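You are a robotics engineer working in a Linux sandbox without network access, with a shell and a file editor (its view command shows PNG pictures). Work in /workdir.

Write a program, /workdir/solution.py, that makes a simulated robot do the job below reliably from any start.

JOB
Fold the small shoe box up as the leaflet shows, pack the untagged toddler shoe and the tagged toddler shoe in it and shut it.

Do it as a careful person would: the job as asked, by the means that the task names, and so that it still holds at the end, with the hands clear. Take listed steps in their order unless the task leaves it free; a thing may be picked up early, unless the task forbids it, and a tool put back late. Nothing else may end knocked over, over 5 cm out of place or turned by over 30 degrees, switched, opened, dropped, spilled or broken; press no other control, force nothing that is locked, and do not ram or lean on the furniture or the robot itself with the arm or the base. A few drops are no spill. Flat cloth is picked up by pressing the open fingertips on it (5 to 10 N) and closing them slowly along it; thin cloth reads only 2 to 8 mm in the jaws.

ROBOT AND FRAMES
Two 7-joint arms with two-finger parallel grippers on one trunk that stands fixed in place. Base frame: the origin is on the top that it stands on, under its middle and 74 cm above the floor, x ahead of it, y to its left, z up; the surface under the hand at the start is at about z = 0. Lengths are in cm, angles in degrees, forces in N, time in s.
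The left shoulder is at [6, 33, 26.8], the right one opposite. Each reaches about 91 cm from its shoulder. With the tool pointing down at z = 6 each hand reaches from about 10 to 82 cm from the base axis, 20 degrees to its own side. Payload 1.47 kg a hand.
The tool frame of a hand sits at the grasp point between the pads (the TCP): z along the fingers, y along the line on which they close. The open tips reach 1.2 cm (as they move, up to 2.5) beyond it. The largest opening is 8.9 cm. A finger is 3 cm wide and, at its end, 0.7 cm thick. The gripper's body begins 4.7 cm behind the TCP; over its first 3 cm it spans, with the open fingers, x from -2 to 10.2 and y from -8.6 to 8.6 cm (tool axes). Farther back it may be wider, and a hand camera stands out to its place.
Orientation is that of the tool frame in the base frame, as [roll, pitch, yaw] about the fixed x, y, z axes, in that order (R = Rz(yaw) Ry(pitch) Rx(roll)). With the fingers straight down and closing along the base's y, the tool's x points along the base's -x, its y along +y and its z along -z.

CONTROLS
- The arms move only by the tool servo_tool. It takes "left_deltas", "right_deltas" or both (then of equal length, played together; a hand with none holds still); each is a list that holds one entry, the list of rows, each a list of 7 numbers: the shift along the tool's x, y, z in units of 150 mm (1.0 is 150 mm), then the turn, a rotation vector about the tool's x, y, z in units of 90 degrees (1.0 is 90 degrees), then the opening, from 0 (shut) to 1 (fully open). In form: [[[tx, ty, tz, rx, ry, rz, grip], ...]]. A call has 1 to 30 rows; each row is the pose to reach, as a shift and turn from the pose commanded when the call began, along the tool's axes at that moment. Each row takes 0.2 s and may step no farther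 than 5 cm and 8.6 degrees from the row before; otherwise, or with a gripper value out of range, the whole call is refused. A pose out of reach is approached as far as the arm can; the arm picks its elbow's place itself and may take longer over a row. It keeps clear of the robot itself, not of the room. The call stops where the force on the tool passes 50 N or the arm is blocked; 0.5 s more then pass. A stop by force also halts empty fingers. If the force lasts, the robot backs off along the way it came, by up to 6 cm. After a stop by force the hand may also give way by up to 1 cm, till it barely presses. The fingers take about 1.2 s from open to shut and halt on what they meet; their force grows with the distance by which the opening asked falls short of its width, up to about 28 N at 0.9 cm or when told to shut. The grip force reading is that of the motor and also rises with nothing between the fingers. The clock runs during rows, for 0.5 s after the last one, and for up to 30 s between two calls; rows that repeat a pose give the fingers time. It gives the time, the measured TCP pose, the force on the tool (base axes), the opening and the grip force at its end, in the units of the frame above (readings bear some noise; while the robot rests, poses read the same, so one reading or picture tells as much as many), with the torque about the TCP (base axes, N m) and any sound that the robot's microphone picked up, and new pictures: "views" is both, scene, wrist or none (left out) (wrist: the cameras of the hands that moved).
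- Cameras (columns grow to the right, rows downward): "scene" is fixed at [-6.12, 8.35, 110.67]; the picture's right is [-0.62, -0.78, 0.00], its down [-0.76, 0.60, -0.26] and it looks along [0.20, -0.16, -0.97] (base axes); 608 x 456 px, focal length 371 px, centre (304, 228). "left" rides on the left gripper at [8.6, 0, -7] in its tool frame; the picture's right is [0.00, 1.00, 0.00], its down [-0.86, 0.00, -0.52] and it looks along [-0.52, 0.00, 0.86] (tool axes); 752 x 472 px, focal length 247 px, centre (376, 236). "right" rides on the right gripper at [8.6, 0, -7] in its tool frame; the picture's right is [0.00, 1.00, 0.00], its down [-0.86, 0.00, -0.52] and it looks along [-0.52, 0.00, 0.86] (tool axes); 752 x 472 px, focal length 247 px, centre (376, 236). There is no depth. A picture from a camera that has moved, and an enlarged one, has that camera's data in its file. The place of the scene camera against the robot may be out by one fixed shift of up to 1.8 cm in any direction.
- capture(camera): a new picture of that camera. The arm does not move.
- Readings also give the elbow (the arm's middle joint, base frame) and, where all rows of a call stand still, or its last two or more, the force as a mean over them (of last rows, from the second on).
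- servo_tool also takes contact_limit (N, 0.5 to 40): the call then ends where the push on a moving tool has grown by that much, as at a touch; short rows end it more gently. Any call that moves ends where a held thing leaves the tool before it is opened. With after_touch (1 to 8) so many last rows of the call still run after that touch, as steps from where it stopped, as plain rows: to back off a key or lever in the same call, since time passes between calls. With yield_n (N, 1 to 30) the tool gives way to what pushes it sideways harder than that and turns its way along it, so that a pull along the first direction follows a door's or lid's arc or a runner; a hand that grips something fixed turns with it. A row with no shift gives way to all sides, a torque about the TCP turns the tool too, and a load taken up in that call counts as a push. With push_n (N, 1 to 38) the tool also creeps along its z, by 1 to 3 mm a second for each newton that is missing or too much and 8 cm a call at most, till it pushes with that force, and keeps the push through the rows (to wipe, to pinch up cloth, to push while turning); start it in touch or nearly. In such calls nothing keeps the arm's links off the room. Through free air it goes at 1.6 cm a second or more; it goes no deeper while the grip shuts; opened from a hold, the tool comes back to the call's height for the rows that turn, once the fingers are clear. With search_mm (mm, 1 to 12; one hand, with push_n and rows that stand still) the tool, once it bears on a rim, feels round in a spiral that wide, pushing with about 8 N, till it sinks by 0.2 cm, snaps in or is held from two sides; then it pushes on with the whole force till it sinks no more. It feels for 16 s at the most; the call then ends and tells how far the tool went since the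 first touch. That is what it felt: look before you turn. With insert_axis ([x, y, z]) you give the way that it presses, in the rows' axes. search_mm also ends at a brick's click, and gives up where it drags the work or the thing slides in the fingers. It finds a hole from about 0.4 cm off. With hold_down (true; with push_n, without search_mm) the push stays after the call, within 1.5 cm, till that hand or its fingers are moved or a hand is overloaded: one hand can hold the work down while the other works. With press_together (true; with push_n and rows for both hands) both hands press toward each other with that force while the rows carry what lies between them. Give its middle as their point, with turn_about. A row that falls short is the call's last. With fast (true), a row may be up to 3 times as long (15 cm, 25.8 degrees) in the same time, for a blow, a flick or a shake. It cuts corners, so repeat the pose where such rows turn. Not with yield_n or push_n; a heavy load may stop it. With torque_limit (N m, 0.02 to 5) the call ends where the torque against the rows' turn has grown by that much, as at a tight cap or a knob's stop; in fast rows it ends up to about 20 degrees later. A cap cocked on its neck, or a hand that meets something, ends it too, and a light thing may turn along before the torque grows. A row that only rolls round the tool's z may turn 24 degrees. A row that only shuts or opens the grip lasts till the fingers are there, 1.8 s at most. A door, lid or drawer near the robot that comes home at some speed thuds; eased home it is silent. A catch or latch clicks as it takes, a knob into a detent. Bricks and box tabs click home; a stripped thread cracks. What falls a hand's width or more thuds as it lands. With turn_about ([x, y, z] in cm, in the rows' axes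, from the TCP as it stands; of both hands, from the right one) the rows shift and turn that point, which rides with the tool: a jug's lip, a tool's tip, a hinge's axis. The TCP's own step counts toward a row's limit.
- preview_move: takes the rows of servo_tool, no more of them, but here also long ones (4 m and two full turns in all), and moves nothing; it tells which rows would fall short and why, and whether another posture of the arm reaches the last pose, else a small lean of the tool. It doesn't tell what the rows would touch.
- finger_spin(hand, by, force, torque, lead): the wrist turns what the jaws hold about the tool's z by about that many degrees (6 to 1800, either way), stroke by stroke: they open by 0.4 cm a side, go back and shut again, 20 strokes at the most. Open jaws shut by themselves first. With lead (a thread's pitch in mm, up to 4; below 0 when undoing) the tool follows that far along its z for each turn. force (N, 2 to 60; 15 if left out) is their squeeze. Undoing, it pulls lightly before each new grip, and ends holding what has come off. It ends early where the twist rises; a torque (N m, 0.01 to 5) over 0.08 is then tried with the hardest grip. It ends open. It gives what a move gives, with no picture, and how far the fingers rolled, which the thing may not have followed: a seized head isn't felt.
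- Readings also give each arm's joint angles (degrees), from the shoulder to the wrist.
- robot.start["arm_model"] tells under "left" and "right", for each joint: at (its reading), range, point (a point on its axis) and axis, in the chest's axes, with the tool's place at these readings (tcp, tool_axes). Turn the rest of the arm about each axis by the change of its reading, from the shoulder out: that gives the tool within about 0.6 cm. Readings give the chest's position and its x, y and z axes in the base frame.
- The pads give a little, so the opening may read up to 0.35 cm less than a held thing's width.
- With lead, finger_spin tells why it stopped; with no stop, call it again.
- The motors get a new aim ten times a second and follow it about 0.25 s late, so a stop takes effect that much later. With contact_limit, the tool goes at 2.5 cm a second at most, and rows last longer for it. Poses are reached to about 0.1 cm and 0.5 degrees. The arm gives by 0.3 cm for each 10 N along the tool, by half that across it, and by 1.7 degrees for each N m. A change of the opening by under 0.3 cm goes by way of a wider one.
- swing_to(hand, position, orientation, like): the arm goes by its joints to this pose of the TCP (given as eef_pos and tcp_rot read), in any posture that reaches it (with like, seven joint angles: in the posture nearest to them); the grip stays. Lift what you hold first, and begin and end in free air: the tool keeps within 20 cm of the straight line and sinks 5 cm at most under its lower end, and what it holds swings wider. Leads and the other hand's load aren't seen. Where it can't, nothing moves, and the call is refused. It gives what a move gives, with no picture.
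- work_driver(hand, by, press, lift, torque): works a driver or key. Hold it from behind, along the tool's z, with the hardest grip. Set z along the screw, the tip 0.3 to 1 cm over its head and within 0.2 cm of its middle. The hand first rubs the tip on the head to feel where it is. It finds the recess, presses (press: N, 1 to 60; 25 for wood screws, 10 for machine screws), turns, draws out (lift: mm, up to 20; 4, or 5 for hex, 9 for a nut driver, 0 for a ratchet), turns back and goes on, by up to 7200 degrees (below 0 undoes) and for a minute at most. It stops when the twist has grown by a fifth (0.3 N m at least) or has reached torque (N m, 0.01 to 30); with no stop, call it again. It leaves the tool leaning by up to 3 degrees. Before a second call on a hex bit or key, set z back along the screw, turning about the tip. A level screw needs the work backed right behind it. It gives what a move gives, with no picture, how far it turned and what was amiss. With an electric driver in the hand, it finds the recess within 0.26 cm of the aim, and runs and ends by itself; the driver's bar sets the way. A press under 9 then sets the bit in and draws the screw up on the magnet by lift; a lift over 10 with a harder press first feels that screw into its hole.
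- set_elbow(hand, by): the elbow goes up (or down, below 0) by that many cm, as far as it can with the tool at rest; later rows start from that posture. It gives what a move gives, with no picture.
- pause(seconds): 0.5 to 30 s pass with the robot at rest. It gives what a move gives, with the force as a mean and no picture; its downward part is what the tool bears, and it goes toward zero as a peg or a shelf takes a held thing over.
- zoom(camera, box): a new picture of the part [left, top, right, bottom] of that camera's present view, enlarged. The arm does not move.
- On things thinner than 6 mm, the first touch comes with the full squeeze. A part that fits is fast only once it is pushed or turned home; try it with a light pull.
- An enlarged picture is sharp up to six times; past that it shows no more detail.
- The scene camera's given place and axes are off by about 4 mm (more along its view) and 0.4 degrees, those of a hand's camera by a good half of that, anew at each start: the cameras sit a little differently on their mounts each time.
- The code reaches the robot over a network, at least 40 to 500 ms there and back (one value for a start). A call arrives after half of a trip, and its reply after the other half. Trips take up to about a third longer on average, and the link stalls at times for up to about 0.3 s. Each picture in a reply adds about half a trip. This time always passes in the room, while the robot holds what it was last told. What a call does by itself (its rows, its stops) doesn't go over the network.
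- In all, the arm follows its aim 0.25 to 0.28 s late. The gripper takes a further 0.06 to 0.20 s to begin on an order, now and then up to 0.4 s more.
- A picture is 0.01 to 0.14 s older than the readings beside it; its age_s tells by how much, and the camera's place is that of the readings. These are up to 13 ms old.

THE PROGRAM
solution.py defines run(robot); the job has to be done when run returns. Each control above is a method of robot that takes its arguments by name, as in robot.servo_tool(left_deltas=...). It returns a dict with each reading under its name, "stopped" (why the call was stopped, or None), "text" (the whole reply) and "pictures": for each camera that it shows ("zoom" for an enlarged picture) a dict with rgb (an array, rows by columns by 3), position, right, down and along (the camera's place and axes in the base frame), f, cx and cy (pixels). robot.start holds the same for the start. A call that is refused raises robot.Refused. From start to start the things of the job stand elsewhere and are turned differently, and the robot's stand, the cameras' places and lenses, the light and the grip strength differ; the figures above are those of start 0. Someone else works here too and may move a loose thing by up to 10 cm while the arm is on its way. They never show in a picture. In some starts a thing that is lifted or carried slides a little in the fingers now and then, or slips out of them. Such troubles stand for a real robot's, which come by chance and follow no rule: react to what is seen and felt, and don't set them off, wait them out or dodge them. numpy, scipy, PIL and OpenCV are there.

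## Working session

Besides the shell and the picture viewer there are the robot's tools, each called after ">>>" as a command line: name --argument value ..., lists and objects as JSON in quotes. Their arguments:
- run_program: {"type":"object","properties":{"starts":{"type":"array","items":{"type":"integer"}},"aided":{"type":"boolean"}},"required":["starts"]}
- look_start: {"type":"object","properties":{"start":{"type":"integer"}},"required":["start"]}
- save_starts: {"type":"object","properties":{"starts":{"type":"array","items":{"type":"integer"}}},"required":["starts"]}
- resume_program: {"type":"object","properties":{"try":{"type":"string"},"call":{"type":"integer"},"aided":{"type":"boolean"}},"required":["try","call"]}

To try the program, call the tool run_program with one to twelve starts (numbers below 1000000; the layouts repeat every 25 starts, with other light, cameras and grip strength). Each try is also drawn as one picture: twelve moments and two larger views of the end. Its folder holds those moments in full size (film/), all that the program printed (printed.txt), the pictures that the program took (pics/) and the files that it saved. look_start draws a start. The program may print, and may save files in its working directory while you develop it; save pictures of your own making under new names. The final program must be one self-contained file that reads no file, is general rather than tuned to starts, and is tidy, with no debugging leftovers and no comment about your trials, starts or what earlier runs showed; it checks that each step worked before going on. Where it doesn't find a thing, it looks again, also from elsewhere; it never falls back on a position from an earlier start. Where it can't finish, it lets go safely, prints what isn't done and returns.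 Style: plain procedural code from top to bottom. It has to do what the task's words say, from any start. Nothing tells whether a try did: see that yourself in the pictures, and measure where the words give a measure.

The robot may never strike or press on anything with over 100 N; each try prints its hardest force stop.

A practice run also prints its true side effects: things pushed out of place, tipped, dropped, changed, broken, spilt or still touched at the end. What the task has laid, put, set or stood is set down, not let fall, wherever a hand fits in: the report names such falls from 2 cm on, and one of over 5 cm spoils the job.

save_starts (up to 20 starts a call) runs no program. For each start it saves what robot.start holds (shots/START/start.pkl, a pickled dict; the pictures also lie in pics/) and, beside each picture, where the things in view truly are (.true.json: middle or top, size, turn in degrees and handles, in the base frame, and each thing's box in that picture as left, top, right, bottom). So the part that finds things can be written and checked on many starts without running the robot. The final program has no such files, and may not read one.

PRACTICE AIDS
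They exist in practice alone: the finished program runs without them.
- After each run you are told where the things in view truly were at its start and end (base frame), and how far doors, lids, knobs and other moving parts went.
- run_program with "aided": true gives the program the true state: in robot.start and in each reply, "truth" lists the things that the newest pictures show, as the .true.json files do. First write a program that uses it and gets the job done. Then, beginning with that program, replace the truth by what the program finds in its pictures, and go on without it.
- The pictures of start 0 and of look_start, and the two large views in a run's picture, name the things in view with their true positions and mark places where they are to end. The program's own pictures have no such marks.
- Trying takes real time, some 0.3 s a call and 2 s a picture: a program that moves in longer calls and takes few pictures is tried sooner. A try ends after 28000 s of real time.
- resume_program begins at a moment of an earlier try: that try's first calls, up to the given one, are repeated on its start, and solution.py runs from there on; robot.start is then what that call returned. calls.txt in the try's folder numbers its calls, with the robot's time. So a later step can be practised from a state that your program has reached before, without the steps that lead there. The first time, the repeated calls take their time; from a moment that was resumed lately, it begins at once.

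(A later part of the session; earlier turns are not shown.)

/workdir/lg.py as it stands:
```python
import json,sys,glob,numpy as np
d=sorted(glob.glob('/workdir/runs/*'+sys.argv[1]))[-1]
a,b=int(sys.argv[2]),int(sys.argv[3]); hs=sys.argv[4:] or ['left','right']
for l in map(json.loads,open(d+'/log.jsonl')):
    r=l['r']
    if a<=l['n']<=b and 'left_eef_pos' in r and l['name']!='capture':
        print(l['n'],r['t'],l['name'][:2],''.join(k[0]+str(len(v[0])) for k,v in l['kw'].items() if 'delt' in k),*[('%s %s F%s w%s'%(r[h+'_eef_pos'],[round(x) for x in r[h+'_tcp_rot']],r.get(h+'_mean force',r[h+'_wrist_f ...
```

```bash
cd /workdir && cat dev/z2.py; cat b.sh; ls runs/063_start16 | tr '\n' ' '; sed -n 76,92p runs/063_start16/log.txt | cut -c1-150
```

```text
import json, time, traceback, pickle
np.set_printoptions(precision=1, suppress=True, linewidth=250)
KEY = {'front wall': 'front', 'back wall': 'back', 'lid': 'lid', 'tuck flap': 'tuck'}
for _s, _n in ((1, 'right '), (-1, 'left ')):
    for _a, _b in (('front ear',) * 2, ('back ear',) * 2, ('lid wing', 'wing'), ('outer wall', 'outer'), ('wall top', 'top'), ('inner wall', 'inner')): KEY[_n + _a] = _b, _s
D = dict(n=0, T={}, shown={}, pics=0, drags=0, mishaps=[], fmax=0)
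def nm(k): return k if isinstance(k, str) else ''.join(w[0] for w in k[0].split()) + '+-'[k[1] < 0]
def f1(v): return ','.join('%.1f' % x for x in v)
def log(*a):
    with open('log.txt', 'a') as f: print('%d t%.0f' % (D['n'], S['reply']['t']), *a, file=f)
_call, _look, _drag, _arrange, _persist, _run, _shoe, _fit, _letgo, _survey, _transfer, _viewof = call, look, drag, arrange, persist, run, look_at_shoe, fit, let_go, survey, transfer, view_of
def call(name, **kw):
    D['n'] += 1
    try: r = _call(name, **kw)
    except S['robot'].Refused as e:
        D['n'] -= 1; log('REFUSED', name, str(e)[:120]); raise
    for o in r.get('truth', []) or []: D['T'][o['name'].replace('small shoe box ', '')] = dict(o, n=D['n'])
    if name == 'capture': D['pics'] += 1
    with open('log.jsonl', 'a') as f: f.write(json.dumps({'n': D['n'], 'name': name, 'kw': kw, 'r': {k: v for k, v in r.items() if k not in ('pictures',)}}, default=lambda o: np.asarray(o).tolist()) + '\n')
    if r.get('stopped'): log('  stop', name, kw.get('hand') or [k[:5] for k in kw if 'deltas' in k], r['stopped'][:110])
    if r.get('heard'): log('  heard', r['heard'][:80])
    return r
def true_place():
    T = {k: o for k, o in D['T'].items() if o['n'] >= D['T'].get('small shoe box', {'n': 0})['n'] - 1}
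    if 'small shoe box' not in T: return None
    c = np.array(T['small shoe box']['centre'], float); num = 0
    for k, q in (('tuck flap', 23.27j), ('lid', 12.17j), ('back wall', 5.7j), ('front wall', -5.7j), ('left outer wall', -8.05), ('right outer wall', 8.05), ('left wall top', -14.45), ('right wall top', 14.45)):
        if k in T and abs(T[k]['pivot'][2]) < .25: d = T[k]['pivot'] - c; num += complex(d[0], d[1]) * np.conj(q)
    return A(*c[:2], np.degrees(np.angle(num)) if num else T['small shoe box']['yaw'])
def err():
    p = true_place()
    return '' if p is None else 'err(%s)' % f1([*(S['place'] - p)[:2], wrap(S['place'][2] - p[2])])
def fit(views, *a, **k):
    D['f'] = f = _fit(views, *a, **k); return f
def quality(): return 'r%d w%d d%.2f' % (D['f']['right'], D['f']['wrong'], D['f']['doubt'])
def save():
    pickle.dump({k: v for k, v in S.items() if k not in ('robot', 'reply', 'room', 'loose', 'fixed')}, open('S%04d.pkl' % D['n'], 'wb'))
def look(expected=None, views=None):
    _look(expected, views)
    true = {KEY[k]: o['now'] for k, o in D['T'].items() if k in KEY}; out = []
    for k in PANELS:
        a, b = S['fold'].get(k, 0), true.get(k, S['fold'].get(k, 0)); old = D['shown'].get(k, (0, 0))
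        if max(abs(a - old[0]), abs(b - old[1])) > 4: out.append('%s=%.0f' % (nm(k), a) + ('/%.0f' % b if true else '')); D['shown'][k] = a, b
    log('look', f1(S['place']), err(), quality(), *out)
_approach = approach
def approach(way):
    p = S['place']; r = _approach(way); log('  hover', way[0][0], f1(D['f']['place'] - p), err(), quality()); return r
def view_of(*a):
    log('  view_of', f1(a[0]), a[1], quality() if 'f' in D else ''); return _viewof(*a)
def drag(way, end):
    D['drags'] += 1; log('drag', way[0][0], f1(way[1][0]), '->', f1(end)); _drag(way, end)
def arrange(steps):
    t = time.process_time(); how = _arrange(steps); log('arranged m%.1f' % judge(steps[0], S['place'][None])[0][0], [(w[0][0], w[3]) for w in how.values() if w], 'cpu%.0f' % (time.process_time() - t)); return how
def shoes_err():
    out = []
    for s, k in zip(S['shoes'], ('untagged toddler shoe', 'tagged toddler shoe')):
        o = D['T'].get(k); out.append('%s r%d' % (f1(s['place']), s['roll']) + (' err(%s)' % f1([*(s['place'][:2] - o['centre'][:2]), wrap(s['place'][2] - o['yaw'] + 90)]) if o else ''))
    return ' | '.join(out)
def look_at_shoe(shoe, views):
    _shoe(shoe, views); log('shoes', shoes_err())
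def survey():
    _survey(); log('survey wall', S['wall'], shoes_err(), [round(float(s['tag']), 1) for s in S['shoes']], S['mounts'])
    np.savez_compressed('fixed.npz', fixed=np.float16(S['fixed']))
def persist(what, action, *arguments):
    log('==', what); save()
    return _persist(what, action, *arguments)
for _name in ('make_fold', 'move_aside', 'pack', 'close'):
    def _wrap(action):
        def wrapped(*a):
            try: return action(*a)
            except Again as e:
                log('AGAIN', str(e)[:150], '>'.join(f.name for f in traceback.extract_tb(e.__traceback__)[1:])); D['mishaps'].append('%d:%s' % (D['n'], str(e)[:30])); raise
        return wrapped
    globals()[_name] = _wrap(globals()[_name])
def run(robot):
    try: _run(robot)
    except Exception:
        print(traceback.format_exc()[-700:])
    log('END'); print('calls', D['n'], 'pics', D['pics'], 'drags', D['drags'], 'cpu %.0f' % time.process_time(), D['mishaps'][:8])
#!/bin/bash
# ./b.sh        dev build with logger;  ./b.sh final   clean build;  ./b.sh rN.py  dev build + resume script
cd /workdir; cat src/[1-5]_*.py > solution.py
[ "$1" != final ] && cat dev/z2.py >> solution.py
[ -n "$1" ] && [ "$1" != final ] && cat dev/$1 >> solution.py
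python3 -m py_compile solution.py && wc -l solution.py
S0016.pkl S0032.pkl S0047.pkl S0093.pkl S0132.pkl S0155.pkl S0182.pkl S0222.pkl S0249.pkl S0280.pkl S0353.pkl S0382.pkl S0414.pkl S0458.pkl calls.txt film film.png fixed.npz log.jsonl log.txt pics printed.txt solution.py 391 t720   hover l 0.1,-0.1,-0.1 err(0.0,-0.0,0.3) r166 w13 d0.06
398 t729   hover r -0.1,-0.1,-0.1 err(-0.1,-0.0,0.1) r133 w1 d0.07
414 t765 look 45.3,12.6,25.7 err(-0.1,-0.1,-0.0) r306 w16 d0.05 w+=91/90 w-=97/95
414 t765 == folding the crease ('outer', 1)
414 t765 drag l -4.0,-5.7,5.7 -> 35.8,19.6,97.6
421 t778   hover l -0.1,-0.1,-0.3 err(-0.1,-0.1,-0.0) r105 w6 d0.10
429 t793 look 35.6,19.7,97.6 err(-0.1,-0.1,0.2) r161 w11 d0.10
432 t798 arranged m3.0 [('l', 0), ('r', 0)] cpu3
438 t806   hover r -0.0,-0.1,-0.3 err(-0.1,-0.2,0.1) r108 w3 d0.08
445 t815   hover l -0.2,0.0,0.4 err(0.0,-0.1,0.0) r123 w15 d0.09
458 t837 look 35.5,19.6,97.7 err(-0.0,-0.2,0.2) r332 w11 d0.06 o+=39/40 i+=46/43
458 t837 == folding the crease ('outer', 1)
461 t842 arranged m2.1 [('l', 0), ('r', 0)] cpu0
467 t849   hover l 0.1,0.1,0.1 err(0.0,-0.1,0.2) r142 w2 d0.08
476 t862   hover r -0.1,-0.1,0.2 err(-0.1,-0.1,0.1) r128 w1 d0.07
480 t875 AGAIN the finger slid off the back ear make_fold>roll_wall>raise_back>check_prop
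485 t881   view_of 34.0,17.6 32 r269 w118 d0.09
```

```bash
cd /workdir && tail -22 runs/063_start14/log.txt | cut -c1-170; head -24 runs/063_start19/log.txt | cut -c1-210
```

```text
756 t1426 drag l -3.5,-6.1,7.4 -> 28.2,19.1,131.9
762 t1441   hover l -0.1,0.0,-0.1 err(-0.0,0.1,-0.3) r89 w6 d0.08
770 t1454 look 28.3,19.0,133.5 err(-0.1,0.0,-0.3) r129 w11 d0.07
770 t1454 arranged m3.0 [('l', 0)] cpu3
777 t1465 shoes 22.3,33.7,82.2 r0 err(-3.7,16.7,-46.8) | 15.4,-13.9,78.4 r0 err(-0.2,-0.2,1.4)
793 t1496 look 28.4,19.1,133.8 err(-0.0,0.1,0.3) r114 w15 d0.08
793 t1496 == shutting the lid
793 t1496 drag l -3.5,-6.1,7.4 -> 19.8,13.5,100.5
797 t1502   hover l -0.0,-0.0,-0.2 err(-0.1,0.1,-0.1) r94 w9 d0.07
805 t1516 look 19.9,13.3,101.3 err(-0.0,0.0,0.0) r197 w2 d0.06
805 t1516 arranged m3.0 [('l', 0)] cpu2
811 t1525   hover l 0.0,0.1,0.1 err(0.0,0.1,0.1) r82 w1 d0.13
816 t1533 look 19.8,13.4,101.1 err(-0.1,0.1,0.1) r187 w4 d0.08 lid=-5/-7 w-=95/96
818 t1537 arranged m0.6 [('l', -30), ('r', 0)] cpu0
823 t1544   hover r -0.0,-0.0,-0.3 err(-0.1,0.1,-0.2) r56 w0 d0.18
831 t1556   hover l -0.0,0.0,0.5 err(-0.1,0.1,0.1) r66 w4 d0.18
851 t1600   view_of 20.2,13.8 32 r16 w132 d0.69
856 t1609   view_of 20.2,13.8 35 r0 w85 d2.19
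860 t1616   view_of 20.2,13.8 38 r130 w51 d0.09
864 t1625   view_of 28.0,8.0 41 r127 w42 d0.09
866 t1629   view_of 28.0,8.0 44 r153 w62 d0.09
870 t1636 END
14 t20 look 6.3,18.0,-104.6 err(0.1,0.1,0.0) r646 w62 d0.10
14 t20 survey wall 78.0 25.0,49.6,258.5 r0 err(0.1,-0.0,5.5) | 1.7,-18.9,266.7 r0 err(-0.2,0.2,2.7) [3.8, 5.3] [ 0.1  0.1 -0.1 -0.3  0.   0.   0.1 -0.1  0.3 -0.  -0.   0.1]
14 t20 == moving a shoe aside
20 t33 shoes 25.0,49.7,252.3 r0 err(0.1,0.1,-0.7) | 1.7,-18.9,266.7 r0 err(-0.2,0.2,2.7)
26 t47   stop servo_tool ['left_'] stopped in row 4 (left hand): the force on the tool changed by as much as was asked; the commanded pose now li
30 t52 shoes 20.7,63.6,269.1 r0 err(0.0,0.3,-0.9) | 1.7,-18.9,266.7 r0 err(-0.2,0.2,2.7)
30 t52 == moving a shoe aside
34 t62 shoes 20.7,63.6,269.1 r0 err(0.0,0.3,-0.9) | 1.9,-19.2,264.9 r0 err(-0.0,-0.1,0.9)
39 t72   stop servo_tool ['right'] stopped in row 4 (right hand): the held thing left the tool; the commanded pose is now the measured one
39 t72 AGAIN the right hand was held up: stopped in row 4 (right hand): the held thing left the tool; the commanded pose is now the measured one move_aside>go
42 t74   view_of 12.0,16.5 32 r0 w0 d2.19
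47 t85 look 6.2,17.9,-104.6 err(0.0,-0.0,-0.1) r188 w11 d0.13
47 t85   view_of 4.5,-20.4 24 r188 w11 d0.13
50 t90   view_of 4.5,-20.4 38 r188 w11 d0.13
52 t93   view_of 25.0,10.0 40 r188 w11 d0.13
54 t95 shoes 20.7,63.6,269.1 r0 err(0.0,0.3,-0.9) | 0.5,-19.3,268.9 r0 err(-0.0,-0.5,0.9)
63 t110   view_of 0.5,-19.3 24 r188 w11 d0.13
68 t118   view_of 0.5,-19.3 38 r188 w11 d0.13
70 t120   view_of 25.0,10.0 40 r188 w11 d0.13
72 t122 shoes 20.7,63.6,269.1 r0 err(0.0,0.3,-0.9) | 0.6,-18.3,269.3 r0 err(0.1,0.5,1.3)
72 t122 AGAIN the shoe has been moved move_aside>take
74 t122 look 6.3,18.0,-104.7 err(0.1,0.1,-0.1) r355 w20 d0.10
74 t122   view_of 0.6,-18.3 24 r355 w20 d0.10
76 t126   view_of 0.6,-18.3 38 r355 w20 d0.10
```

```bash
cd /workdir && python3 lt.py 063_start14 822 851 lr back lid tuck w+ w- box | cut -c1-200; python3 lg.py 063_start19 30 41 r | cut -c1-170; sed -n 25,34p runs/063_start19/log.txt | cut -c1-150
```

```text
822 t1544 r2 l(7.8,-9.6,47.6) F(0,0,-0) w0.0 r(0.1,-10.4,13.3) F(0,0,0) w4.4 back=? lid=? tuck=62 w+=98 w-=96 box=-0.1,-0.1,0.1,-0  
824 t1546 r5 l(7.8,-9.6,47.6) F(0,1,1) w0.0 r(-0.1,-9.4,4.5) F(-0,0,0) w4.4 back=84 lid=? tuck=? w+=? w-=? box=-0.1,-0.1,0.1,-0  
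825 t1548 r6 l(7.8,-9.6,47.6) F(1,-1,0) w0.0 r(-0.1,-7.5,4.7) F(-1,0,1) w4.4 back=84 lid=? tuck=? w+=? w-=? box=-0.1,-0.1,0.1,-0  
826 t1549 l1 l(7.8,-9.6,47.7) F(-0,-0,0) w4.4 r(-0.1,-7.6,4.7) F(0,-0,0) w4.4 back=84 lid=? tuck=? w+=? w-=? box=-0.1,-0.1,0.1,-0  
827 t1551 sw l(4.6,-6.6,47.9) F(0,0,0) w4.4 r(-0.1,-7.6,4.7) F(0,1,0) w4.4 back=84 lid=? tuck=? w+=? w-=? box=-0.1,-0.1,0.1,-0  
828 t1554 sw l(2.8,5.5,24.5) F(-1,-0,-1) w4.4 r(-0.1,-7.6,4.7) F(-1,1,-1) w4.4 back=? lid=? tuck=62 w+=98 w-=? box=-0.1,-0.1,0.1,-0  
829 t1555 sw l(0.1,14.9,19.6) F(-0,1,-1) w4.4 r(-0.1,-7.6,4.7) F(-1,0,-0) w4.4 back=? lid=-7 tuck=62 w+=? w-=? box=-0.1,-0.1,0.1,-0  
830 t1556 l2 l(0.0,15.0,19.6) F(0,-1,1) w4.4 r(-0.1,-7.6,4.7) F(-0,0,1) w4.4 back=? lid=-7 tuck=62 w+=? w-=? box=-0.1,-0.1,0.1,-0  
832 t1558 l6 l(-0.0,15.0,10.5) F(-0,-0,0) w4.4 r(-0.1,-7.6,4.7) F(0,-0,0) w4.4 back=? lid=-7 tuck=62 w+=98 w-=? box=-0.1,-0.1,0.1,-0  
833 t1563 l20 l(-0.0,6.8,11.5) F(0,1,0) w4.4 r(-0.1,-7.6,4.7) F(-0,-2,-0) w4.4 back=84 lid=13 tuck=62 w+=98 w-=96 box=-0.1,-0.4,0.1,-0  
834 t1566 l14 l(-0.1,4.3,10.3) F(-0,1,2) w4.4 r(-0.1,-7.6,4.7) F(0,-1,-0) w4.4 back=89 lid=34 tuck=62 w+=98 w-=96 box=-0.1,-0.4,0.1,-0  
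835 t1569 r12 l(-0.1,4.3,10.3) F(0,1,1) w4.4 r(-0.1,-12.3,14.8) F(0,1,0) w4.4 back=89 lid=34 tuck=62 w+=98 w-=96 box=-0.1,-0.4,0.1,-0  
836 t1572 l10 l(0.0,3.4,9.3) F(-0,1,1) w4.4 r(-0.1,-12.3,14.9) F(0,-0,0) w4.4 back=89 lid=30 tuck=62 w+=98 w-=96 box=-0.0,-2.2,0.1,-0  
837 t1573 r3 l(0.0,3.4,9.4) F(1,1,2) w4.4 r(0.0,-8.0,13.8) F(-0,-1,-0) w4.4 back=89 lid=27 tuck=66 w+=98 w-=96 box=0.0,-2.4,0.1,-0  
838 t1579 r23 l(0.0,3.4,9.3) F(-0,1,2) w4.4 r(0.0,-5.6,8.5) F(-0,-1,-0) w4.4 back=89 lid=25 tuck=78 w+=98 w-=96 box=0.0,-2.5,0.1,-0  
839 t1580 l5 l(-0.1,3.1,9.0) F(-0,2,2) w4.4 r(0.0,-5.6,8.5) F(-0,-1,-0) w4.4 back=90 lid=22 tuck=84 w+=98 w-=96 box=-0.0,-3.2,0.1,-0  
840 t1582 r5 l(-0.1,3.1,8.9) F(0,-0,0) w4.4 r(-0.0,-5.7,7.8) F(-0,-0,0) w4.4 back=90 lid=23 tuck=89 w+=98 w-=96 box=-0.0,-3.2,0.1,-0  
841 t1584 l7 l(-0.1,2.7,8.3) F(-0,3,4) w4.4 r(0.0,-5.7,7.8) F(0,-1,0) w4.4 back=90 lid=20 tuck=94 w+=98 w-=96 box=0.1,-3.9,0.1,-0  
842 t1586 r6 l(-0.0,2.6,8.3) F(1,0,-0) w4.4 r(-0.0,-8.3,8.0) F(0,-1,0) w4.4 back=90 lid=20 tuck=76 w+=98 w-=96 box=0.0,-4.0,0.1,-0  
843 t1588 r6 l(-0.0,2.6,8.3) F(1,1,0) w4.4 r(0.0,-12.8,13.3) F(0,0,1) w4.4 back=90 lid=19 tuck=76 w+=98 w-=96 box=0.0,-4.0,0.1,-0  
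844 t1591 l11 l(0.0,1.0,8.3) F(0,-0,0) w4.4 r(0.0,-12.8,13.3) F(0,0,-0) w4.4 back=90 lid=18 tuck=76 w+=98 w-=96 box=0.1,-5.8,0.1,-0  
845 t1593 l6 l(0.0,0.8,7.4) F(0,1,0) w4.4 r(0.0,-12.8,13.3) F(-0,-0,-0) w4.4 back=90 lid=18 tuck=76 w+=98 w-=96 box=0.1,-6.3,0.1,-0  
846 t1594 l6 l(-0.1,0.7,6.8) F(0,-0,2) w4.4 r(0.0,-12.8,13.3) F(0,-0,0) w4.4 back=90 lid=17 tuck=76 w+=98 w-=96 box=0.0,-6.5,0.1,-0  
847 t1596 l5 l(-0.1,0.7,6.7) F(2,1,8) w4.4 r(0.0,-12.8,13.3) F(-0,-0,-0) w4.4 back=90 lid=17 tuck=77 w+=98 w-=96 box=0.0,-6.5,0.1,-0  
848 t1598 l8 l(0.0,0.7,9.5) F(0,1,0) w4.4 r(0.0,-12.8,13.3) F(-0,-0,1) w4.4 back=90 lid=17 tuck=76 w+=98 w-=96 box=0.0,-6.5,0.1,-0  
849 t1600 l3 l(0.3,0.8,16.5) F(-0,-0,1) w4.4 r(0.0,-12.8,13.3) F(-0,1,-0) w4.4 back=90 lid=17 tuck=76 w+=98 w-=96 box=0.0,-6.5,0.1,-0  
78 t128   view_of 25.0,10.0 40 r355 w20 d0.10
80 t130 shoes 20.7,63.6,269.1 r0 err(0.0,0.3,-0.9) | 0.5,-18.6,269.4 r0 err(-0.0,0.2,1.4)
87 t141   view_of 0.5,-18.6 24 r355 w20 d0.10
92 t151   view_of 0.5,-18.6 38 r355 w20 d0.10
94 t153   view_of 25.0,10.0 40 r355 w20 d0.10
96 t155 shoes 20.7,63.6,269.1 r0 err(0.0,0.3,-0.9) | 0.5,-18.7,268.6 r0 err(-0.0,0.1,0.6)
96 t155 AGAIN the shoe has been moved move_aside>take
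98 t155 look 6.3,18.0,-104.6 err(0.1,0.1,-0.0) r202 w14 d0.11
98 t155   view_of 0.5,-18.7 24 r202 w14 d0.11
100 t159   view_of 0.5,-18.7 38 r202 w14 d0.11Traceback (most recent call last):
  File "/workdir/lg.py", line 7, in <module>
    print(l['n'],r['t'],l['name'][:2],''.join(k[0]+str(len(v[0])) for k,v in l['kw'].items() if 'delt' in k),*[('%s %s F%s w%s'%(r[h+'_eef_pos'],[round(x) for x in r[h+'_tcp_rot']],r.get(h+'_mean force',r[h+'_wrist_force']),r[h+'_width'])).replace(',','') for h in hs if h!='j'],*([[round(x) for x in r[hs[0]+'_joint angles']],r[hs[0]+'_elbow']] if 'j' in hs else []),(r['stopped'] or '')[:20])
                                                                                                                                 ~^^^^^^^^^^^^^^
KeyError: 'r_eef_pos'
```

```bash
cd /workdir && cat src/3_see.py
```

```text
# ---------------------------------------------------------------- pictures

def blur(image, sigma=1):
    return cv2.GaussianBlur(image.astype(np.float32), (0, 0), sigma)


def opened(mask, size):
    return cv2.morphologyEx(mask.astype(np.uint8), cv2.MORPH_OPEN, np.ones((size, size), np.uint8)) > 0


def blobs(mask, least):
    _, index, stats, _ = cv2.connectedComponentsWithStats(mask.astype(np.uint8), connectivity=4)
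    return [index == k for k in np.argsort(-stats[:, 4]) if k and stats[k, 4] >= least]


def labelled(name, picture):
    """A picture's camera and its maps of card, table, shoe and tag, told apart by hue."""
    red, green, blue = np.log(blur(picture['rgb'][:415 if name in HANDS else None], .7) + 8).transpose(2, 0, 1)
    a, b = red - green, green - blue
    wood = (a > .03) & (a < .35) & (b > .15) & (b < .7) & (red > 4)
    a0, b0 = (np.median(a[wood]), np.median(b[wood])) if wood.mean() > .02 else (.15, .3)
    warm = (b > b0 * .45) & (a > a0 - .13) & (red > 3.2) & ((a > a0 - .03) | (b < b0 + .15))
    card = warm & (a > a0 + .24)
    maps = dict(card=card, table=warm & ~card, shade=red, blue=(a + b < a0 + b0 - .65) & (blue > 3.2))
    return dict({k: blur(m) for k, m in maps.items()}, name=name, eye=A(*picture['position']), f=picture['f'],
                axes=A(picture['right'], picture['down'], picture['along']), centre=A(picture['cx'], picture['cy']) - .5)


def snap(name):
    return labelled(name, call('capture', camera=name)['pictures'][name])


def project(view, P, mounts=None):
    """Pixels of points, and the pixels per cm there. The mounts are the hand cameras' shifts and turns."""
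    d = (P - view['eye']) @ view['axes'].T
    if view['name'] in HANDS:
        mount = (S['mounts'] if mounts is None else mounts).reshape(2, 6)[HANDS.index(view['name'])]
        d = d + mount[:3] + np.cross(np.radians(mount[3:]), d)
    scale = view['f'] / np.maximum(d[..., 2:], 1)
    return d[..., :2] * scale + view['centre'], scale


def read(image, pixels):
    i = np.rint(pixels).astype(int)
    k = np.clip(i, 0, np.subtract(image.shape[::-1], 1))
    return image[k[..., 1], k[..., 0]] * (i == k).all(-1)


def outline_samples():
    """Weights that turn the panels' corners into points along their edges and into the edges' directions."""
    corners = np.eye(sum(len(p[3]) for p in PANELS.values()))
    points, along, owner, first = [], [], [], 0
    for k, (*_, outline) in enumerate(PANELS.values()):
        for i in range(len(outline)):
            j = (i + 1) % len(outline)
            length = np.linalg.norm(outline[j] - outline[i])
            n, way = int(length / .7) + 1, corners[first + j] - corners[first + i]
            points += [corners[first + i] + way * (m + .5) / n for m in range(n)]
            along += [way / length] * n
            owner += [k + 1] * n
        first += len(outline)
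    return A(*points), A(*along), np.array(owner)


EDGES, ALONG, OWNER = outline_samples()


def corners_at(place, fold):
    return placed(place[None], np.concatenate([*panels(fold).values()]))[0]


def painted(view, corners, mounts=None):
    """Which panel each pixel would show (0 for none)."""
    P = EDGES @ corners
    pixels = project(view, P, mounts)[0]
    image = np.zeros(view['card'].shape, np.uint8)
    middles = {k: P[OWNER == k].mean(0) for k in range(1, len(PANELS) + 1)}
    for k in sorted(middles, key=lambda k: (middles[k][2] > .5, -np.linalg.norm(middles[k] - view['eye']))):
        cv2.fillPoly(image, [np.int32(pixels[OWNER == k] * 16)], k, shift=4)
    return image


def matches(view, corners, mounts, span):
    """Seek the card's edges within span cm of the model's. Gives the samples found, their normals and their
    offsets in pixels, and how many samples of the silhouette the picture contradicts."""
    P, image = EDGES @ corners, painted(view, corners, mounts)
    pixels, scale = project(view, P, mounts)
    normal = unit(project(view, P + .1 * ALONG @ corners, mounts)[0] - pixels)[:, ::-1] * (1, -1)
    normal[read(image, pixels + 2 * normal) == OWNER] *= -1
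    beyond = read(image, pixels + 3 * normal)
    k = np.flatnonzero((read(image, pixels - 2 * normal) == OWNER) & (beyond != OWNER) & ((beyond == 0) | (P[:, 2] > 1)))
    step = np.maximum(span * scale[k] / 12, .5)
    line = pixels[k, None] + (step * np.arange(-15, 16))[..., None] * normal[k, None]
    card, table, shade = (cv2.remap(view[m], np.float32(line), None, cv2.INTER_LINEAR) if len(k) else line[..., 0] for m in ('card', 'table', 'shade'))
    rim = beyond[k, None] == 0
    inner = card[:, 4:-2] * np.tanh(3 * np.abs(shade[:, 4:-2] - shade[:, 2:-4]))
    score = card[:, 2:-4] * np.where(rim, table[:, 4:-2], inner) * np.where(rim, card[:, :-6] * table[:, 6:], 1)
    best = np.argmax(score * (1 - np.linspace(-.6, .6, 25) ** 2), 1)
    found = score[np.arange(len(k)), best] > .35
    wrong = rim[:, 0] & ((table[:, 3] > .7) | (card[:, -4] > .7))
    return k[found], normal[k[found]], ((best - 12) * step[:, 0])[found], rim[found, 0], wrong.sum()


def fit(views, place, fold, spans=(2, 1.5, 1, .7, .5, .5), calibrate=False):
    """Adjust the box's place, its bent creases and perhaps the cameras' mounts to the edges in the views."""
    names = [k for k in fold if fold[k] and k not in S['locked']]
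    x = start = np.r_[place, [fold[k] for k in names], S['mounts']]
    n = 3 + len(names)
    prior = np.diag(np.r_[.5, .5, .05, [.04] * len(names), [1e6] * 12])
    if calibrate:
        prior[n:, n:] = S['mounts known']

    def corners_of(x):
        return corners_at(x[:3], {**fold, **dict(zip(names, x[3:n]))})
    for span in spans:
        trials = [x, *(x + .01 * np.eye(len(x))[:None if calibrate else n])]
        corners = [corners_of(t) for t in trials[:n + 1]]
        corners += corners[:1] * (len(trials) - n - 1)
        known, pull, right, wrong = prior.copy(), prior @ (start - x), 0, 0
        for view in views:
            k, normal, offset, rim, bad = matches(view, corners[0], x[n:], span)
            moved = A(*[dot(project(view, EDGES[k] @ c, t[n:])[0], normal)[:, 0] for c, t in zip(corners, trials)])
            J = np.pad((moved[1:] - moved[0]).T / .01, ((0, 0), (0, len(x) + 1 - len(trials))))
            scale = project(view, EDGES[k] @ corners[0], x[n:])[1][:, 0]
            weight = np.where(rim, 1, .4) / (2 + (.2 * scale) ** 2) / (1 + (offset / (1 + .3 * span * scale)) ** 2) ** 2
            known, pull = known + J.T * weight @ J, pull + J.T * weight @ offset
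            right, wrong = right + rim.sum(), wrong + bad
        x = x + np.linalg.solve(known, pull)
    spread = np.linalg.inv(known)
    return dict(place=x[:3], fold=dict(zip(names, x[3:n])), mounts=x[n:], known=np.linalg.inv(spread[n:, n:]), right=right, wrong=wrong,
                doubt=np.sqrt(np.diag(spread)[:3] @ (1, 1, .04)))


def misfit(views, place, fold):
    """How badly evenly shaded panels at this place and fold would paint the views."""
    corners, cost = corners_at(place, fold), 0
    for view in views:
        index, card, table, shade = (m[::2, ::2].ravel() for m in (painted(view, corners), view['card'], view['table'], view['shade']))
        level = np.bincount(index, card * shade) / (np.bincount(index, card) + 1e-6)
        cost += np.where(index > 0, table + card * np.minimum(np.abs(shade - level[index]), .6), card).sum()
    return cost


def seen(views, P, *names):
    """For each of the named maps, the number of views in which each of the points falls on it."""
    pixels = [project(view, P)[0] for view in views]
    return [sum(read(view[name], at) for view, at in zip(views, pixels)) for name in names]


def find_box(views, fold):
    """The best fit of the box anywhere on the table."""
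    card, table = seen(views, np.dstack([GRID, GRID[..., 0] * 0]), 'card', 'table')
    found = blobs(opened((card > table + .5) & (S['room'][..., 0] > -3), 4), 100)
    if not found:
        return None
    pts = np.concatenate([.6 * corners + .4 * corners.mean(0) for corners in panels(fold).values()])
    trials = np.stack(np.meshgrid(*[np.arange(-12, 13, 2.)] * 2, np.arange(-180, 180, 8.)), -1).reshape(-1, 3)
    trials[:, :2] += GRID[found[0]].mean(0) - placed(trials * Z, pts.mean(0)[None])[:, 0, :2]
    card, table = seen(views, placed(trials, pts), 'card', 'table')
    score, fits = ((card - 2 * table) / np.maximum(card + table, 1)).sum(1), []
    for _ in range(4):
        best = trials[np.argmax(score)]
        fits.append(fit(views, best, fold, (3, 2, 1.5, 1, .7, .5)))
        score[(np.abs(wrap(trials[:, 2] - best[2])) < 15) & (norm(trials[:, :2] - best[:2])[:, 0] < 5)] = -np.inf
    return max(fits, key=lambda f: f['right'] - f['wrong'])


HALF_SHOE = A((-5.7, .4, 1), (-4.9, 1.6, .3), (-2.5, 2.3, .3), (4, 1.9, .1), (5.5, .9, .3), (5.4, 1, 1.4), (4, 1.9, 1.4), (-2.5, 2.3, 1.4),
              (-5.1, 1, 2.2), (1.8, 1.1, 5), (4.2, 1.4, 4.6), (5.3, .4, 4.8))
COLLAR = [9, 10, 11, 21, 22, 23]


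def shoe_points(place, roll=0):
    """The hull of a shoe that stands (or lies on its side, by roll), its heel toward the place's first axis."""
    P = np.r_[HALF_SHOE, HALF_SHOE * (1, -1, 1)] @ rot(X, roll).T
    return placed(place[None], P - (0, P[:, 1].min() + P[:, 1].max(), 0) * Y / 2 - P[:, 2].min() * Z)[0]


def inside(view, P, image):
    """The sum of an image over the outline of a convex body, in square cm."""
    pixels, scale = project(view, P)
    low, high = np.clip([pixels.min(0), pixels.max(0) + 2], 0, image.shape[::-1]).astype(int)
    if (high <= low).any() or scale.max() > 60:
        return 0.
    mask = np.zeros((high - low)[::-1], np.uint8)
    cv2.fillConvexPoly(mask, cv2.convexHull(np.int32((pixels - low) * 16)), 1, shift=4)
    return (image[low[1]:high[1], low[0]:high[0]] * mask).sum() / scale.mean() ** 2


def fit_shoe(views, xy):
    """The shoe near xy, or None: blue within its outline and not round it, orange at its collar."""
    def blue(P):
        return sum(inside(v, P, v['blue']) for v in views)
    views = [v for v in views if inside(v, shoe_points(A(*xy, 0)), v['blue']) > 2]
    collars = [v['card'] * ~opened(v['card'] > .5, int(1.5 * project(v, A(*xy, 4))[1][0]) | 1) for v in views]
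    gains = [.3 + .7 * v['blue'] - 1.3 * (v['table'] + v['card']) + c for v, c in zip(views, collars)]

    def loss(place, roll):
        P = shoe_points(place, roll)
        return -sum(inside(v, P, g) + inside(v, P[COLLAR], c) for v, g, c in zip(views, gains, collars)) * (.9 if roll else 1)

    def refined(place, roll):
        simplex = place + np.r_[[0 * Z], np.diag((1.2, 1.2, 10))]
        best = minimize(loss, place, (roll,), 'Nelder-Mead', options=dict(initial_simplex=simplex, xatol=.1, fatol=.1, maxfev=80))
        return best.fun, tuple(best.x), roll
    if not views:
        return None
    place = A(*refined(min((A(*xy, yaw) for yaw in range(0, 360, 20)), key=lambda p: loss(p, 0)), 0)[1])
    starts = sorted(((place + (0, 0, yaw), roll) for yaw in (0, 180) for roll in (95, -95)), key=lambda s: loss(*s))
    _, place, roll = min(refined(*s) for s in [(place, 0), (place + 180 * Z, 0), starts[0]])
    P = shoe_points(A(*place), roll)
    toe = P[[8, 20]].mean(0) * .7 + P[[9, 21]].mean(0) * .3
    within, wider = blue(P), blue(P * 1.5 - P.mean(0) / 2)
    crowded = any('lane' in shoe for shoe in S['shoes']) and norm(xy - S['place'][:2]) < 9
    if within > 3.5 * len(views) and wider < (1.8 if crowded else 1.15) * within:
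        return dict(place=A(*place), roll=roll, tag=np.median([seen([v], toe, 'shade') for v in views]))


def find_shoes(views, where):
    """The shoes that show among the cells where."""
    blue, table = seen(views, np.dstack([GRID, np.full(where.shape, 2.5)]), 'blue', 'table')
    score, shoes = (blur(blue - table / 4, 1.5) - blur(blue, 6)) * where, []
    while score.max() > .08 and len(shoes) < 2:
        xy = GRID[score == score.max()][0]
        shoe = fit_shoe(views, xy)
        if shoe and all(norm(shoe['place'][:2] - s['place'][:2]) > 3.5 for s in shoes):
            shoes.append(shoe)
            score[footprint(shoe) < 2] = 0
        score[disc(*xy, 5) < 0] = 0
    return shoes


def map_room(views):
    """Find the walls at the table's edges, the shoes, and what else stands on the table."""
    for view in views:
        view['floor'] = np.float32(sum(blobs(opened(view['card'] + view['table'] > .8, 7), 15000), 0 * view['card']))
    floor, blue = seen(views, np.dstack([GRID, 0 * GRID[..., 0]]), 'floor', 'blue')
    x, y = GRID.transpose(2, 0, 1)
    free = (floor > 0) & (x > 8)
    wide = opened(free, 7)
    far, S['wall'] = x[wide].max(), y[wide].max() + 1
    S['table'] = (x > 2) & (x < far) & (y < S['wall']) & (y > y[wide].min())
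    shoes = find_shoes(views, S['table'])
    solid = ~free & (x > 18) & (y < S['wall'] - 1) & (x < far - 1)
    for shoe in shoes:
        solid &= footprint(shoe) > 3
    solid = np.maximum.accumulate(sum(blobs(solid, 60), 0 * x) > 0)
    tall = np.maximum.accumulate(opened(solid & (cv2.dilate(blue, np.ones((5, 5))) < .5) & (x < far - 6), 4))
    S['fixed'] = field([(distances(solid), 16), (distances(tall), 27), (far - 1 - x, 200)])
    S['shoes'] = sorted(shoes, key=lambda shoe: shoe['tag'])
    set_room()


# ---------------------------------------------------------------- looking

def view_of(xy, height, earlier):
    """A picture from above a spot, taken from where the earlier ones were not."""
    aside = np.r_[np.zeros((24, 2)), RANDOM.normal(0, 9, (200, 2))]
    P = np.c_[xy + aside, height + RANDOM.uniform(0, 1, len(aside)) * norm(aside)[:, 0]]
    R = rot(Z, np.arange(len(P)) * 15.) @ frame(-Z, X)
    best = -np.inf, None, None, None
    for h in HANDS:
        m, roll, balls = reach(h, P, R, 1, 0)
        score = 3 * np.minimum(m, 2.5) - norm(aside)[:, 0] / 4 - norm(balls - body(h, joints(h))).mean((1, 2)) / 20 - 9 * (np.abs(roll) > 2.8)
        for view in earlier:
            score -= np.maximum(4 - norm(P + R @ (8.6, 0, -7) - view['eye'])[:, 0] / 4, 0)
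        k = np.argmax(score)
        if score[k] > best[0]:
            best = score[k], h, (P[k], R[k], 1), balls[k]
    _, h, goal, balls = best
    sight = balls.copy()
    sight[:WRIST, 2] -= height - 10
    park(other(h), A(balls, sight))
    transfer(h, goal)
    return snap(h)


def trusted(f):
    return f and f['wrong'] < .3 * f['right'] and f['doubt'] < .35


def look(expected=None, views=None):
    """Find the box's place and creases. The creases that are expected to have moved are sought at all angles."""
    views = views or [snap(h) for h in HANDS]
    before = {**dict.fromkeys(expected or (), 0), **S['fold']}
    after = {**before, **(expected or {})}
    for attempt in range(5):
        found = []
        for fold in (after, before)[:1 + bool(expected)]:
            f = fit(views, S['place'], fold)
            f = f if trusted(f) or not attempt else find_box(views, fold) or f
            found.append((misfit(views, f['place'], {**fold, **f['fold']}), f['place'], {**fold, **f['fold']}))
        _, place, fold = min(found, key=lambda f: f[0])
        for name in expected or ():
            fold[name] = min([fold[name], *np.arange(-30 * (name == 'lid'), 136, 7.5)],
                             key=lambda a: misfit(views, place, {**fold, name: a}) + 3 * abs(a - fold[name]))
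        unsure = expected and attempt < 2 and abs(misfit(views, place, before) - misfit(views, place, after)) < 150
        f = fit(views, place, fold, calibrate=not fold.get('back'))
        if trusted(f) and not unsure:
            S.update(place=f['place'], fold={**fold, **f['fold']})
            if not fold.get('back'):
                S.update({'mounts': f['mounts'], 'mounts known': f['known']})
            return
        middle = placed(S['place'][None], card_points(after).mean(0)[None])[0, 0, :2]
        views = views[-1:] + [view_of(middle if attempt < 3 else A(28, 8), 32 + 3 * attempt, views)]
    raise Stuck('the box cannot be made out')


def look_at_shoe(shoe, views):
    """Find a shoe in these views, or else from above where it was, or else anywhere on the table."""
    others = [lane_place(s['lane']) if 'lane' in s else s['place'] for s in S['shoes'] if s is not shoe]
    for xy, height, radius in [(None, 0, 14), (shoe['place'][:2], 24, 25), (shoe['place'][:2], 38, 200)] + [(A(25, y), 40, 200) for y in (10, -30, 40)]:
        views = views if xy is None else [view_of(xy, height, views)]
        for found in find_shoes(views, S['table'] & (disc(*shoe['place'][:2], radius) < 0)) if views else ():
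            if all(norm(found['place'][:2] - place[:2]) > 3 for place in others):
                shoe.update(place=found['place'], roll=found['roll'])
                return set_room()
    raise Stuck('a shoe cannot be found')


def survey():
    """Look over the table from high up, until the blank and both shoes are found."""
    S['wall'] = max(49, S['left'][0][1] + 8)
    S['fixed'] = field([(32 - GRID[..., 0], 27), (58 - GRID[..., 0], 200)])
    set_room()
    for h in HANDS:
        lift(h, max(38 - S[h][0][2], 0))
    views = []
    for k, (h, x, y, way) in enumerate((('left', 32, 30, X), ('right', 26, -10, -X), ('right', 33, -14, X), ('right', 30, -40, X), ('left', 33, 12, X),
                                        ('right', 30, 5, -X), ('left', 30, 40, -Y), ('right', 24, -35, Y), ('left', 40, 5, Y))):
        goal = A(x, y, 40), frame(-Z, way), 1
        m, _, balls = reach(h, *goal, 0)
        if m > 0:
            with suppress(Again):
                park(other(h), balls[None])
                transfer(h, goal)
            views.append(snap(h))
        if k > 3:
            map_room(views)
            box = find_box(views, {})
            if trusted(box) and len(S['shoes']) == 2:
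                S['place'] = box['place']
                return look(views=views)
    raise Stuck('the blank or a shoe cannot be found')
```

```bash
cd /workdir && python3 lt.py 063_start18 750 780 lr back lid tuck w+ w- box | cut -c1-200 | tail -20; for r in 062_start52 062_start55 062_start58 062_start61 062_start62; do n=$(tail -1 runs/$r/log.txt | cut -d' ' -f1); echo $r; python3 lt.py $r $((n-24)) $n lr back lid tuck w+ w- box | grep -A4 "[lr]20 " | cut -c1-170| head -5 | sed 's/w4\.[0-9]//g'; done; python3 lg.py 063_start19 30 41 right | cut -c1-170
```

```text
758 t1574 l2 l(-0.1,14.9,19.5) F(1,0,-0) w4.4 r(-0.1,-7.5,4.7) F(1,1,1) w4.5 back=86 lid=-9 tuck=60 w+=? w-=97 box=0.1,-0.1,0.1,-0  
760 t1577 l6 l(0.1,14.7,10.6) F(1,-0,0) w4.4 r(-0.1,-7.5,4.7) F(-0,0,0) w4.5 back=86 lid=-9 tuck=60 w+=? w-=97 box=0.1,-0.1,0.1,-0  
761 t1582 l20 l(0.0,6.6,11.5) F(0,1,-0) w4.4 r(-0.1,-7.6,4.7) F(0,-1,-0) w4.5 back=86 lid=10 tuck=60 w+=? w-=97 box=0.1,-0.4,0.1,-0  
762 t1585 l14 l(-0.0,4.1,10.4) F(0,2,1) w4.4 r(-0.1,-7.6,4.7) F(-1,-1,-0) w4.5 back=88 lid=37 tuck=60 w+=? w-=97 box=0.1,-0.4,0.1,-0  
763 t1589 r12 l(-0.0,4.0,10.4) F(1,1,1) w4.4 r(-0.1,-12.6,15.0) F(-0,1,0) w4.5 back=88 lid=35 tuck=60 w+=? w-=97 box=0.0,-0.6,0.1,-1  
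764 t1592 l10 l(0.0,3.2,9.5) F(-0,1,1) w4.4 r(-0.1,-12.6,15.0) F(0,-0,0) w4.5 back=88 lid=48 tuck=60 w+=? w-=97 box=0.0,-0.6,0.1,-1  
765 t1593 r3 l(0.0,3.2,9.5) F(-0,1,0) w4.4 r(-0.1,-8.3,14.0) F(-0,-0,-1) w4.5 back=89 lid=48 tuck=60 w+=? w-=97 box=-0.0,-0.7,0.1,-1  
766 t1598 r23 l(0.0,3.2,9.5) F(-0,2,1) w4.4 r(-0.0,-5.9,8.6) F(1,-3,1) w4.5 back=89 lid=50 tuck=114 w+=? w-=97 box=0.1,-0.4,0.1,-1  
767 t1600 l5 l(0.0,3.0,9.3) F(-1,3,5) w4.4 r(-0.0,-6.0,8.4) F(0,-3,-1) w4.5 back=89 lid=53 tuck=114 w+=? w-=97 box=0.0,-0.5,0.1,-1  
768 t1603 r5 l(-0.0,3.0,9.1) F(0,0,0) w4.4 r(-0.0,-6.0,7.7) F(-0,-1,1) w4.5 back=89 lid=56 tuck=113 w+=? w-=97 box=0.0,-0.3,0.1,-0  
769 t1605 l7 l(0.1,2.5,8.5) F(-1,3,5) w4.4 r(-0.1,-6.1,7.6) F(-0,-2,-2) w4.5 back=89 lid=64 tuck=114 w+=? w-=97 box=0.1,-0.3,0.1,-0  
770 t1607 r6 l(0.1,2.5,8.4) F(0,1,2) w4.4 r(-0.1,-8.7,8.0) F(0,0,0) w4.5 back=89 lid=66 tuck=103 w+=? w-=97 box=0.1,-0.3,0.1,-0  
771 t1609 r6 l(0.1,2.5,8.4) F(1,2,1) w4.4 r(-0.2,-13.0,13.4) F(1,0,0) w4.5 back=89 lid=66 tuck=103 w+=? w-=97 box=0.1,-0.3,0.1,-0  
772 t1612 l11 l(-0.1,0.8,8.5) F(-0,0,1) w4.4 r(-0.2,-13.0,13.3) F(-0,-0,0) w4.5 back=89 lid=72 tuck=101 w+=? w-=97 box=0.0,-1.4,0.1,-1  
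773 t1615 l6 l(-0.1,0.7,7.6) F(0,1,1) w4.4 r(-0.2,-13.0,13.3) F(0,0,0) w4.5 back=89 lid=81 tuck=96 w+=? w-=97 box=0.0,-1.4,0.1,-1  
774 t1617 l6 l(-0.1,0.6,6.9) F(-0,-0,1) w4.4 r(-0.2,-13.0,13.3) F(0,-0,-0) w4.5 back=89 lid=88 tuck=91 w+=? w-=97 box=0.0,-1.4,0.1,-1  
775 t1618 l5 l(-0.1,0.6,6.6) F(0,-1,2) w4.4 r(-0.2,-13.0,13.3) F(0,-0,-0) w4.5 back=89 lid=92 tuck=87 w+=? w-=97 box=0.0,-1.4,0.1,-1  
776 t1620 l5 l(-0.0,0.6,6.5) F(-2,-0,11) w4.5 r(-0.2,-13.0,13.3) F(-0,-0,-0) w4.5 back=89 lid=94 tuck=86 w+=? w-=97 box=0.0,-1.4,0.1,-1  
777 t1623 l8 l(-0.1,0.6,9.2) F(0,0,0) w4.4 r(-0.2,-13.0,13.3) F(-1,-1,0) w4.5 back=89 lid=94 tuck=86 w+=? w-=97 box=0.0,-1.4,0.1,-1  
778 t1624 l3 l(-0.0,0.6,16.2) F(-0,0,-0) w4.4 r(-0.2,-13.0,13.4) F(1,0,0) w4.5 back=89 lid=94 tuck=86 w+=? w-=97 box=0.0,-1.4,0.1,-1  
062_start52
780 t1483 l20 l(0.1,6.7,11.6) F(1,2,1)  r(0.1,-7.5,4.8) F(-0,-1,0)  back=84 lid=14 tuck=46 w+=? w-=96 box=0.2,-0.4,0.1,-0  
781 t1487 l14 l(0.2,4.0,10.5) F(-0,2,1)  r(0.1,-7.5,4.8) F(-0,-2,-0)  back=89 lid=35 tuck=46 w+=? w-=96 box=0.2,-0.3,0.1,-0  
782 t1490 r12 l(0.2,4.0,10.5) F(0,0,1)  r(0.2,-12.6,14.8) F(0,-0,-0)  back=89 lid=34 tuck=46 w+=? w-=96 box=0.2,-0.4,0.1,-0  
783 t1492 l10 l(0.2,3.1,9.5) F(-1,1,1)  r(0.2,-12.6,14.8) F(0,-0,0)  back=89 lid=48 tuck=46 w+=? w-=96 box=0.2,-0.5,0.1,-0  
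784 t1494 r3 l(0.2,3.1,9.5) F(-1,0,0)  r(0.2,-8.3,13.9) F(0,0,0)  back=90 lid=48 tuck=48 w+=? w-=96 box=0.2,-0.5,0.1,-0  
062_start55
772 t1465 r20 l(-0.0,-7.3,4.8) F(-1,-2,-0)  r(-0.2,6.8,11.5) F(0,1,0)  back=85 lid=14 tuck=62 w+=94 w-=96 box=-0.1,-0.1,0.1,0  
773 t1469 r14 l(0.0,-7.3,4.8) F(0,-1,0)  r(-0.1,4.4,10.4) F(0,1,1)  back=89 lid=36 tuck=62 w+=94 w-=96 box=0.0,-0.1,0.1,0  
774 t1472 l12 l(-0.1,-12.4,14.8) F(-1,1,-1)  r(-0.1,4.4,10.4) F(1,0,2)  back=89 lid=36 tuck=62 w+=94 w-=96 box=0.0,-0.1,0.1,0  
775 t1474 r10 l(-0.1,-12.5,14.8) F(-0,0,-0)  r(-0.0,3.5,9.5) F(0,1,2)  back=89 lid=49 tuck=62 w+=94 w-=96 box=0.0,-0.3,0.1,0  
776 t1476 l3 l(0.0,-8.1,13.9) F(-0,1,0)  r(-0.0,3.5,9.5) F(-1,1,1)  back=89 lid=49 tuck=62 w+=94 w-=96 box=0.0,-0.3,0.1,0  
062_start58
706 t1505 r20 l(-0.1,-7.4,4.7) F(-1,-2,-0)  r(0.0,6.9,11.5) F(0,1,0)  back=84 lid=14 tuck=62 w+=93 w-=95 box=-0.0,-0.2,0.1,0  
707 t1509 r14 l(-0.1,-7.4,4.7) F(-0,-1,-0)  r(-0.0,4.3,10.4) F(-0,1,1)  back=88 lid=37 tuck=62 w+=93 w-=95 box=0.0,-0.1,0.1,0  
708 t1512 l12 l(0.1,-12.2,15.0) F(0,-0,-0)  r(-0.0,4.3,10.4) F(-0,2,1)  back=88 lid=36 tuck=62 w+=93 w-=95 box=-0.0,-0.2,0.1,0  
709 t1515 r10 l(0.1,-12.3,14.9) F(0,-0,-0)  r(-0.1,3.5,9.5) F(1,1,1)  back=88 lid=50 tuck=62 w+=93 w-=95 box=-0.0,-0.2,0.1,0  
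710 t1516 l3 l(-0.0,-8.1,13.9) F(0,-0,0)  r(-0.1,3.5,9.5) F(-0,1,2)  back=89 lid=50 tuck=62 w+=93 w-=95 box=-0.0,-0.2,0.1,0  
062_start61
821 t1596 l20 l(0.2,6.8,11.5) F(-1,2,0)  r(0.1,-7.6,4.6) F(1,-1,-0)  back=85 lid=14 tuck=63 w+=? w-=95 box=0.2,-0.3,0.1,0  
822 t1599 l14 l(0.1,4.1,10.3) F(-0,1,1)  r(0.1,-7.6,4.6) F(-1,-1,-0)  back=88 lid=39 tuck=63 w+=? w-=95 box=0.1,-0.3,0.1,0  
823 t1602 r12 l(0.2,4.1,10.3) F(0,1,2)  r(-0.0,-12.4,14.9) F(-1,1,-0)  back=88 lid=39 tuck=63 w+=? w-=95 box=0.1,-0.3,0.1,0  
824 t1605 l10 l(0.1,3.1,9.5) F(0,1,1)  r(-0.0,-12.5,14.8) F(-0,-0,0)  back=88 lid=51 tuck=63 w+=? w-=95 box=0.0,-0.6,0.1,0  
825 t1607 r3 l(0.1,3.1,9.5) F(-0,1,1)  r(0.1,-8.2,13.9) F(1,0,1)  back=88 lid=51 tuck=63 w+=? w-=95 box=0.0,-0.6,0.1,0  
062_start62
630 t1285 r20 l(0.0,-7.4,4.7) F(0,-2,-0)  r(0.1,6.9,11.5) F(-0,2,0)  back=84 lid=14 tuck=61 w+=94 w-=95 box=0.0,-0.2,0.1,-1  
631 t1288 r14 l(0.0,-7.4,4.7) F(0,-1,-0)  r(0.1,4.2,10.4) F(0,1,1)  back=88 lid=36 tuck=61 w+=94 w-=95 box=0.0,-0.2,0.1,-1  
632 t1292 l12 l(0.1,-12.3,14.9) F(0,0,0)  r(0.1,4.2,10.4) F(0,2,1)  back=88 lid=36 tuck=61 w+=94 w-=95 box=0.0,-0.2,0.1,-1  
633 t1294 r10 l(0.1,-12.3,14.9) F(0,0,-0)  r(0.1,3.3,9.5) F(-1,1,1)  back=88 lid=50 tuck=61 w+=94 w-=95 box=-0.0,-0.3,0.1,-1  
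634 t1296 l3 l(0.0,-8.1,13.9) F(-1,0,0)  r(0.1,3.3,9.5) F(-1,1,1)  back=88 lid=50 tuck=61 w+=94 w-=95 box=-0.0,-0.3,0.1,-1  
31 58.0 se r1 [29.98 -39.97 39.98] [180 0 0] F[0.09 0.08 -0.16] w7.1 
32 60.3 sw  [3.19 -20.69 16.75] [-134 13 100] F[0.3 -1.0 0.3] w7.1 
33 61.5 se r2 [3.26 -20.75 16.73] [-133 12 100] F[-0.3 -0.1 -0.6] w7.1 
35 63.9 se r5 [3.39 -21.17 9.76] [-134 13 98] F[-1.0 -0.1 -0.3] w7.1 
36 66.8 se r7 [3.41 -21.17 4.72] [-134 13 98] F[-0.2 -0.3 0.0] w7.1 
37 69.0 se r1 [3.33 -21.18 4.93] [-134 13 98] F[-0.75 -0.39 5.6] w4.12 
38 70.8 se r4 [3.43 -21.22 5.05] [-134 12 98] F[-1.06 -1.03 12.29] w4.0 
39 72.1 se r12 [4.46 -20.39 6.36] [-134 13 99] F[0.5 0.6 0.1] w0.01 stopped in row 4 (ri
40 74.5 se r8 [10.61 -18.04 12.42] [-134 13 99] F[-0.3 0.6 0.2] w0.01 
```

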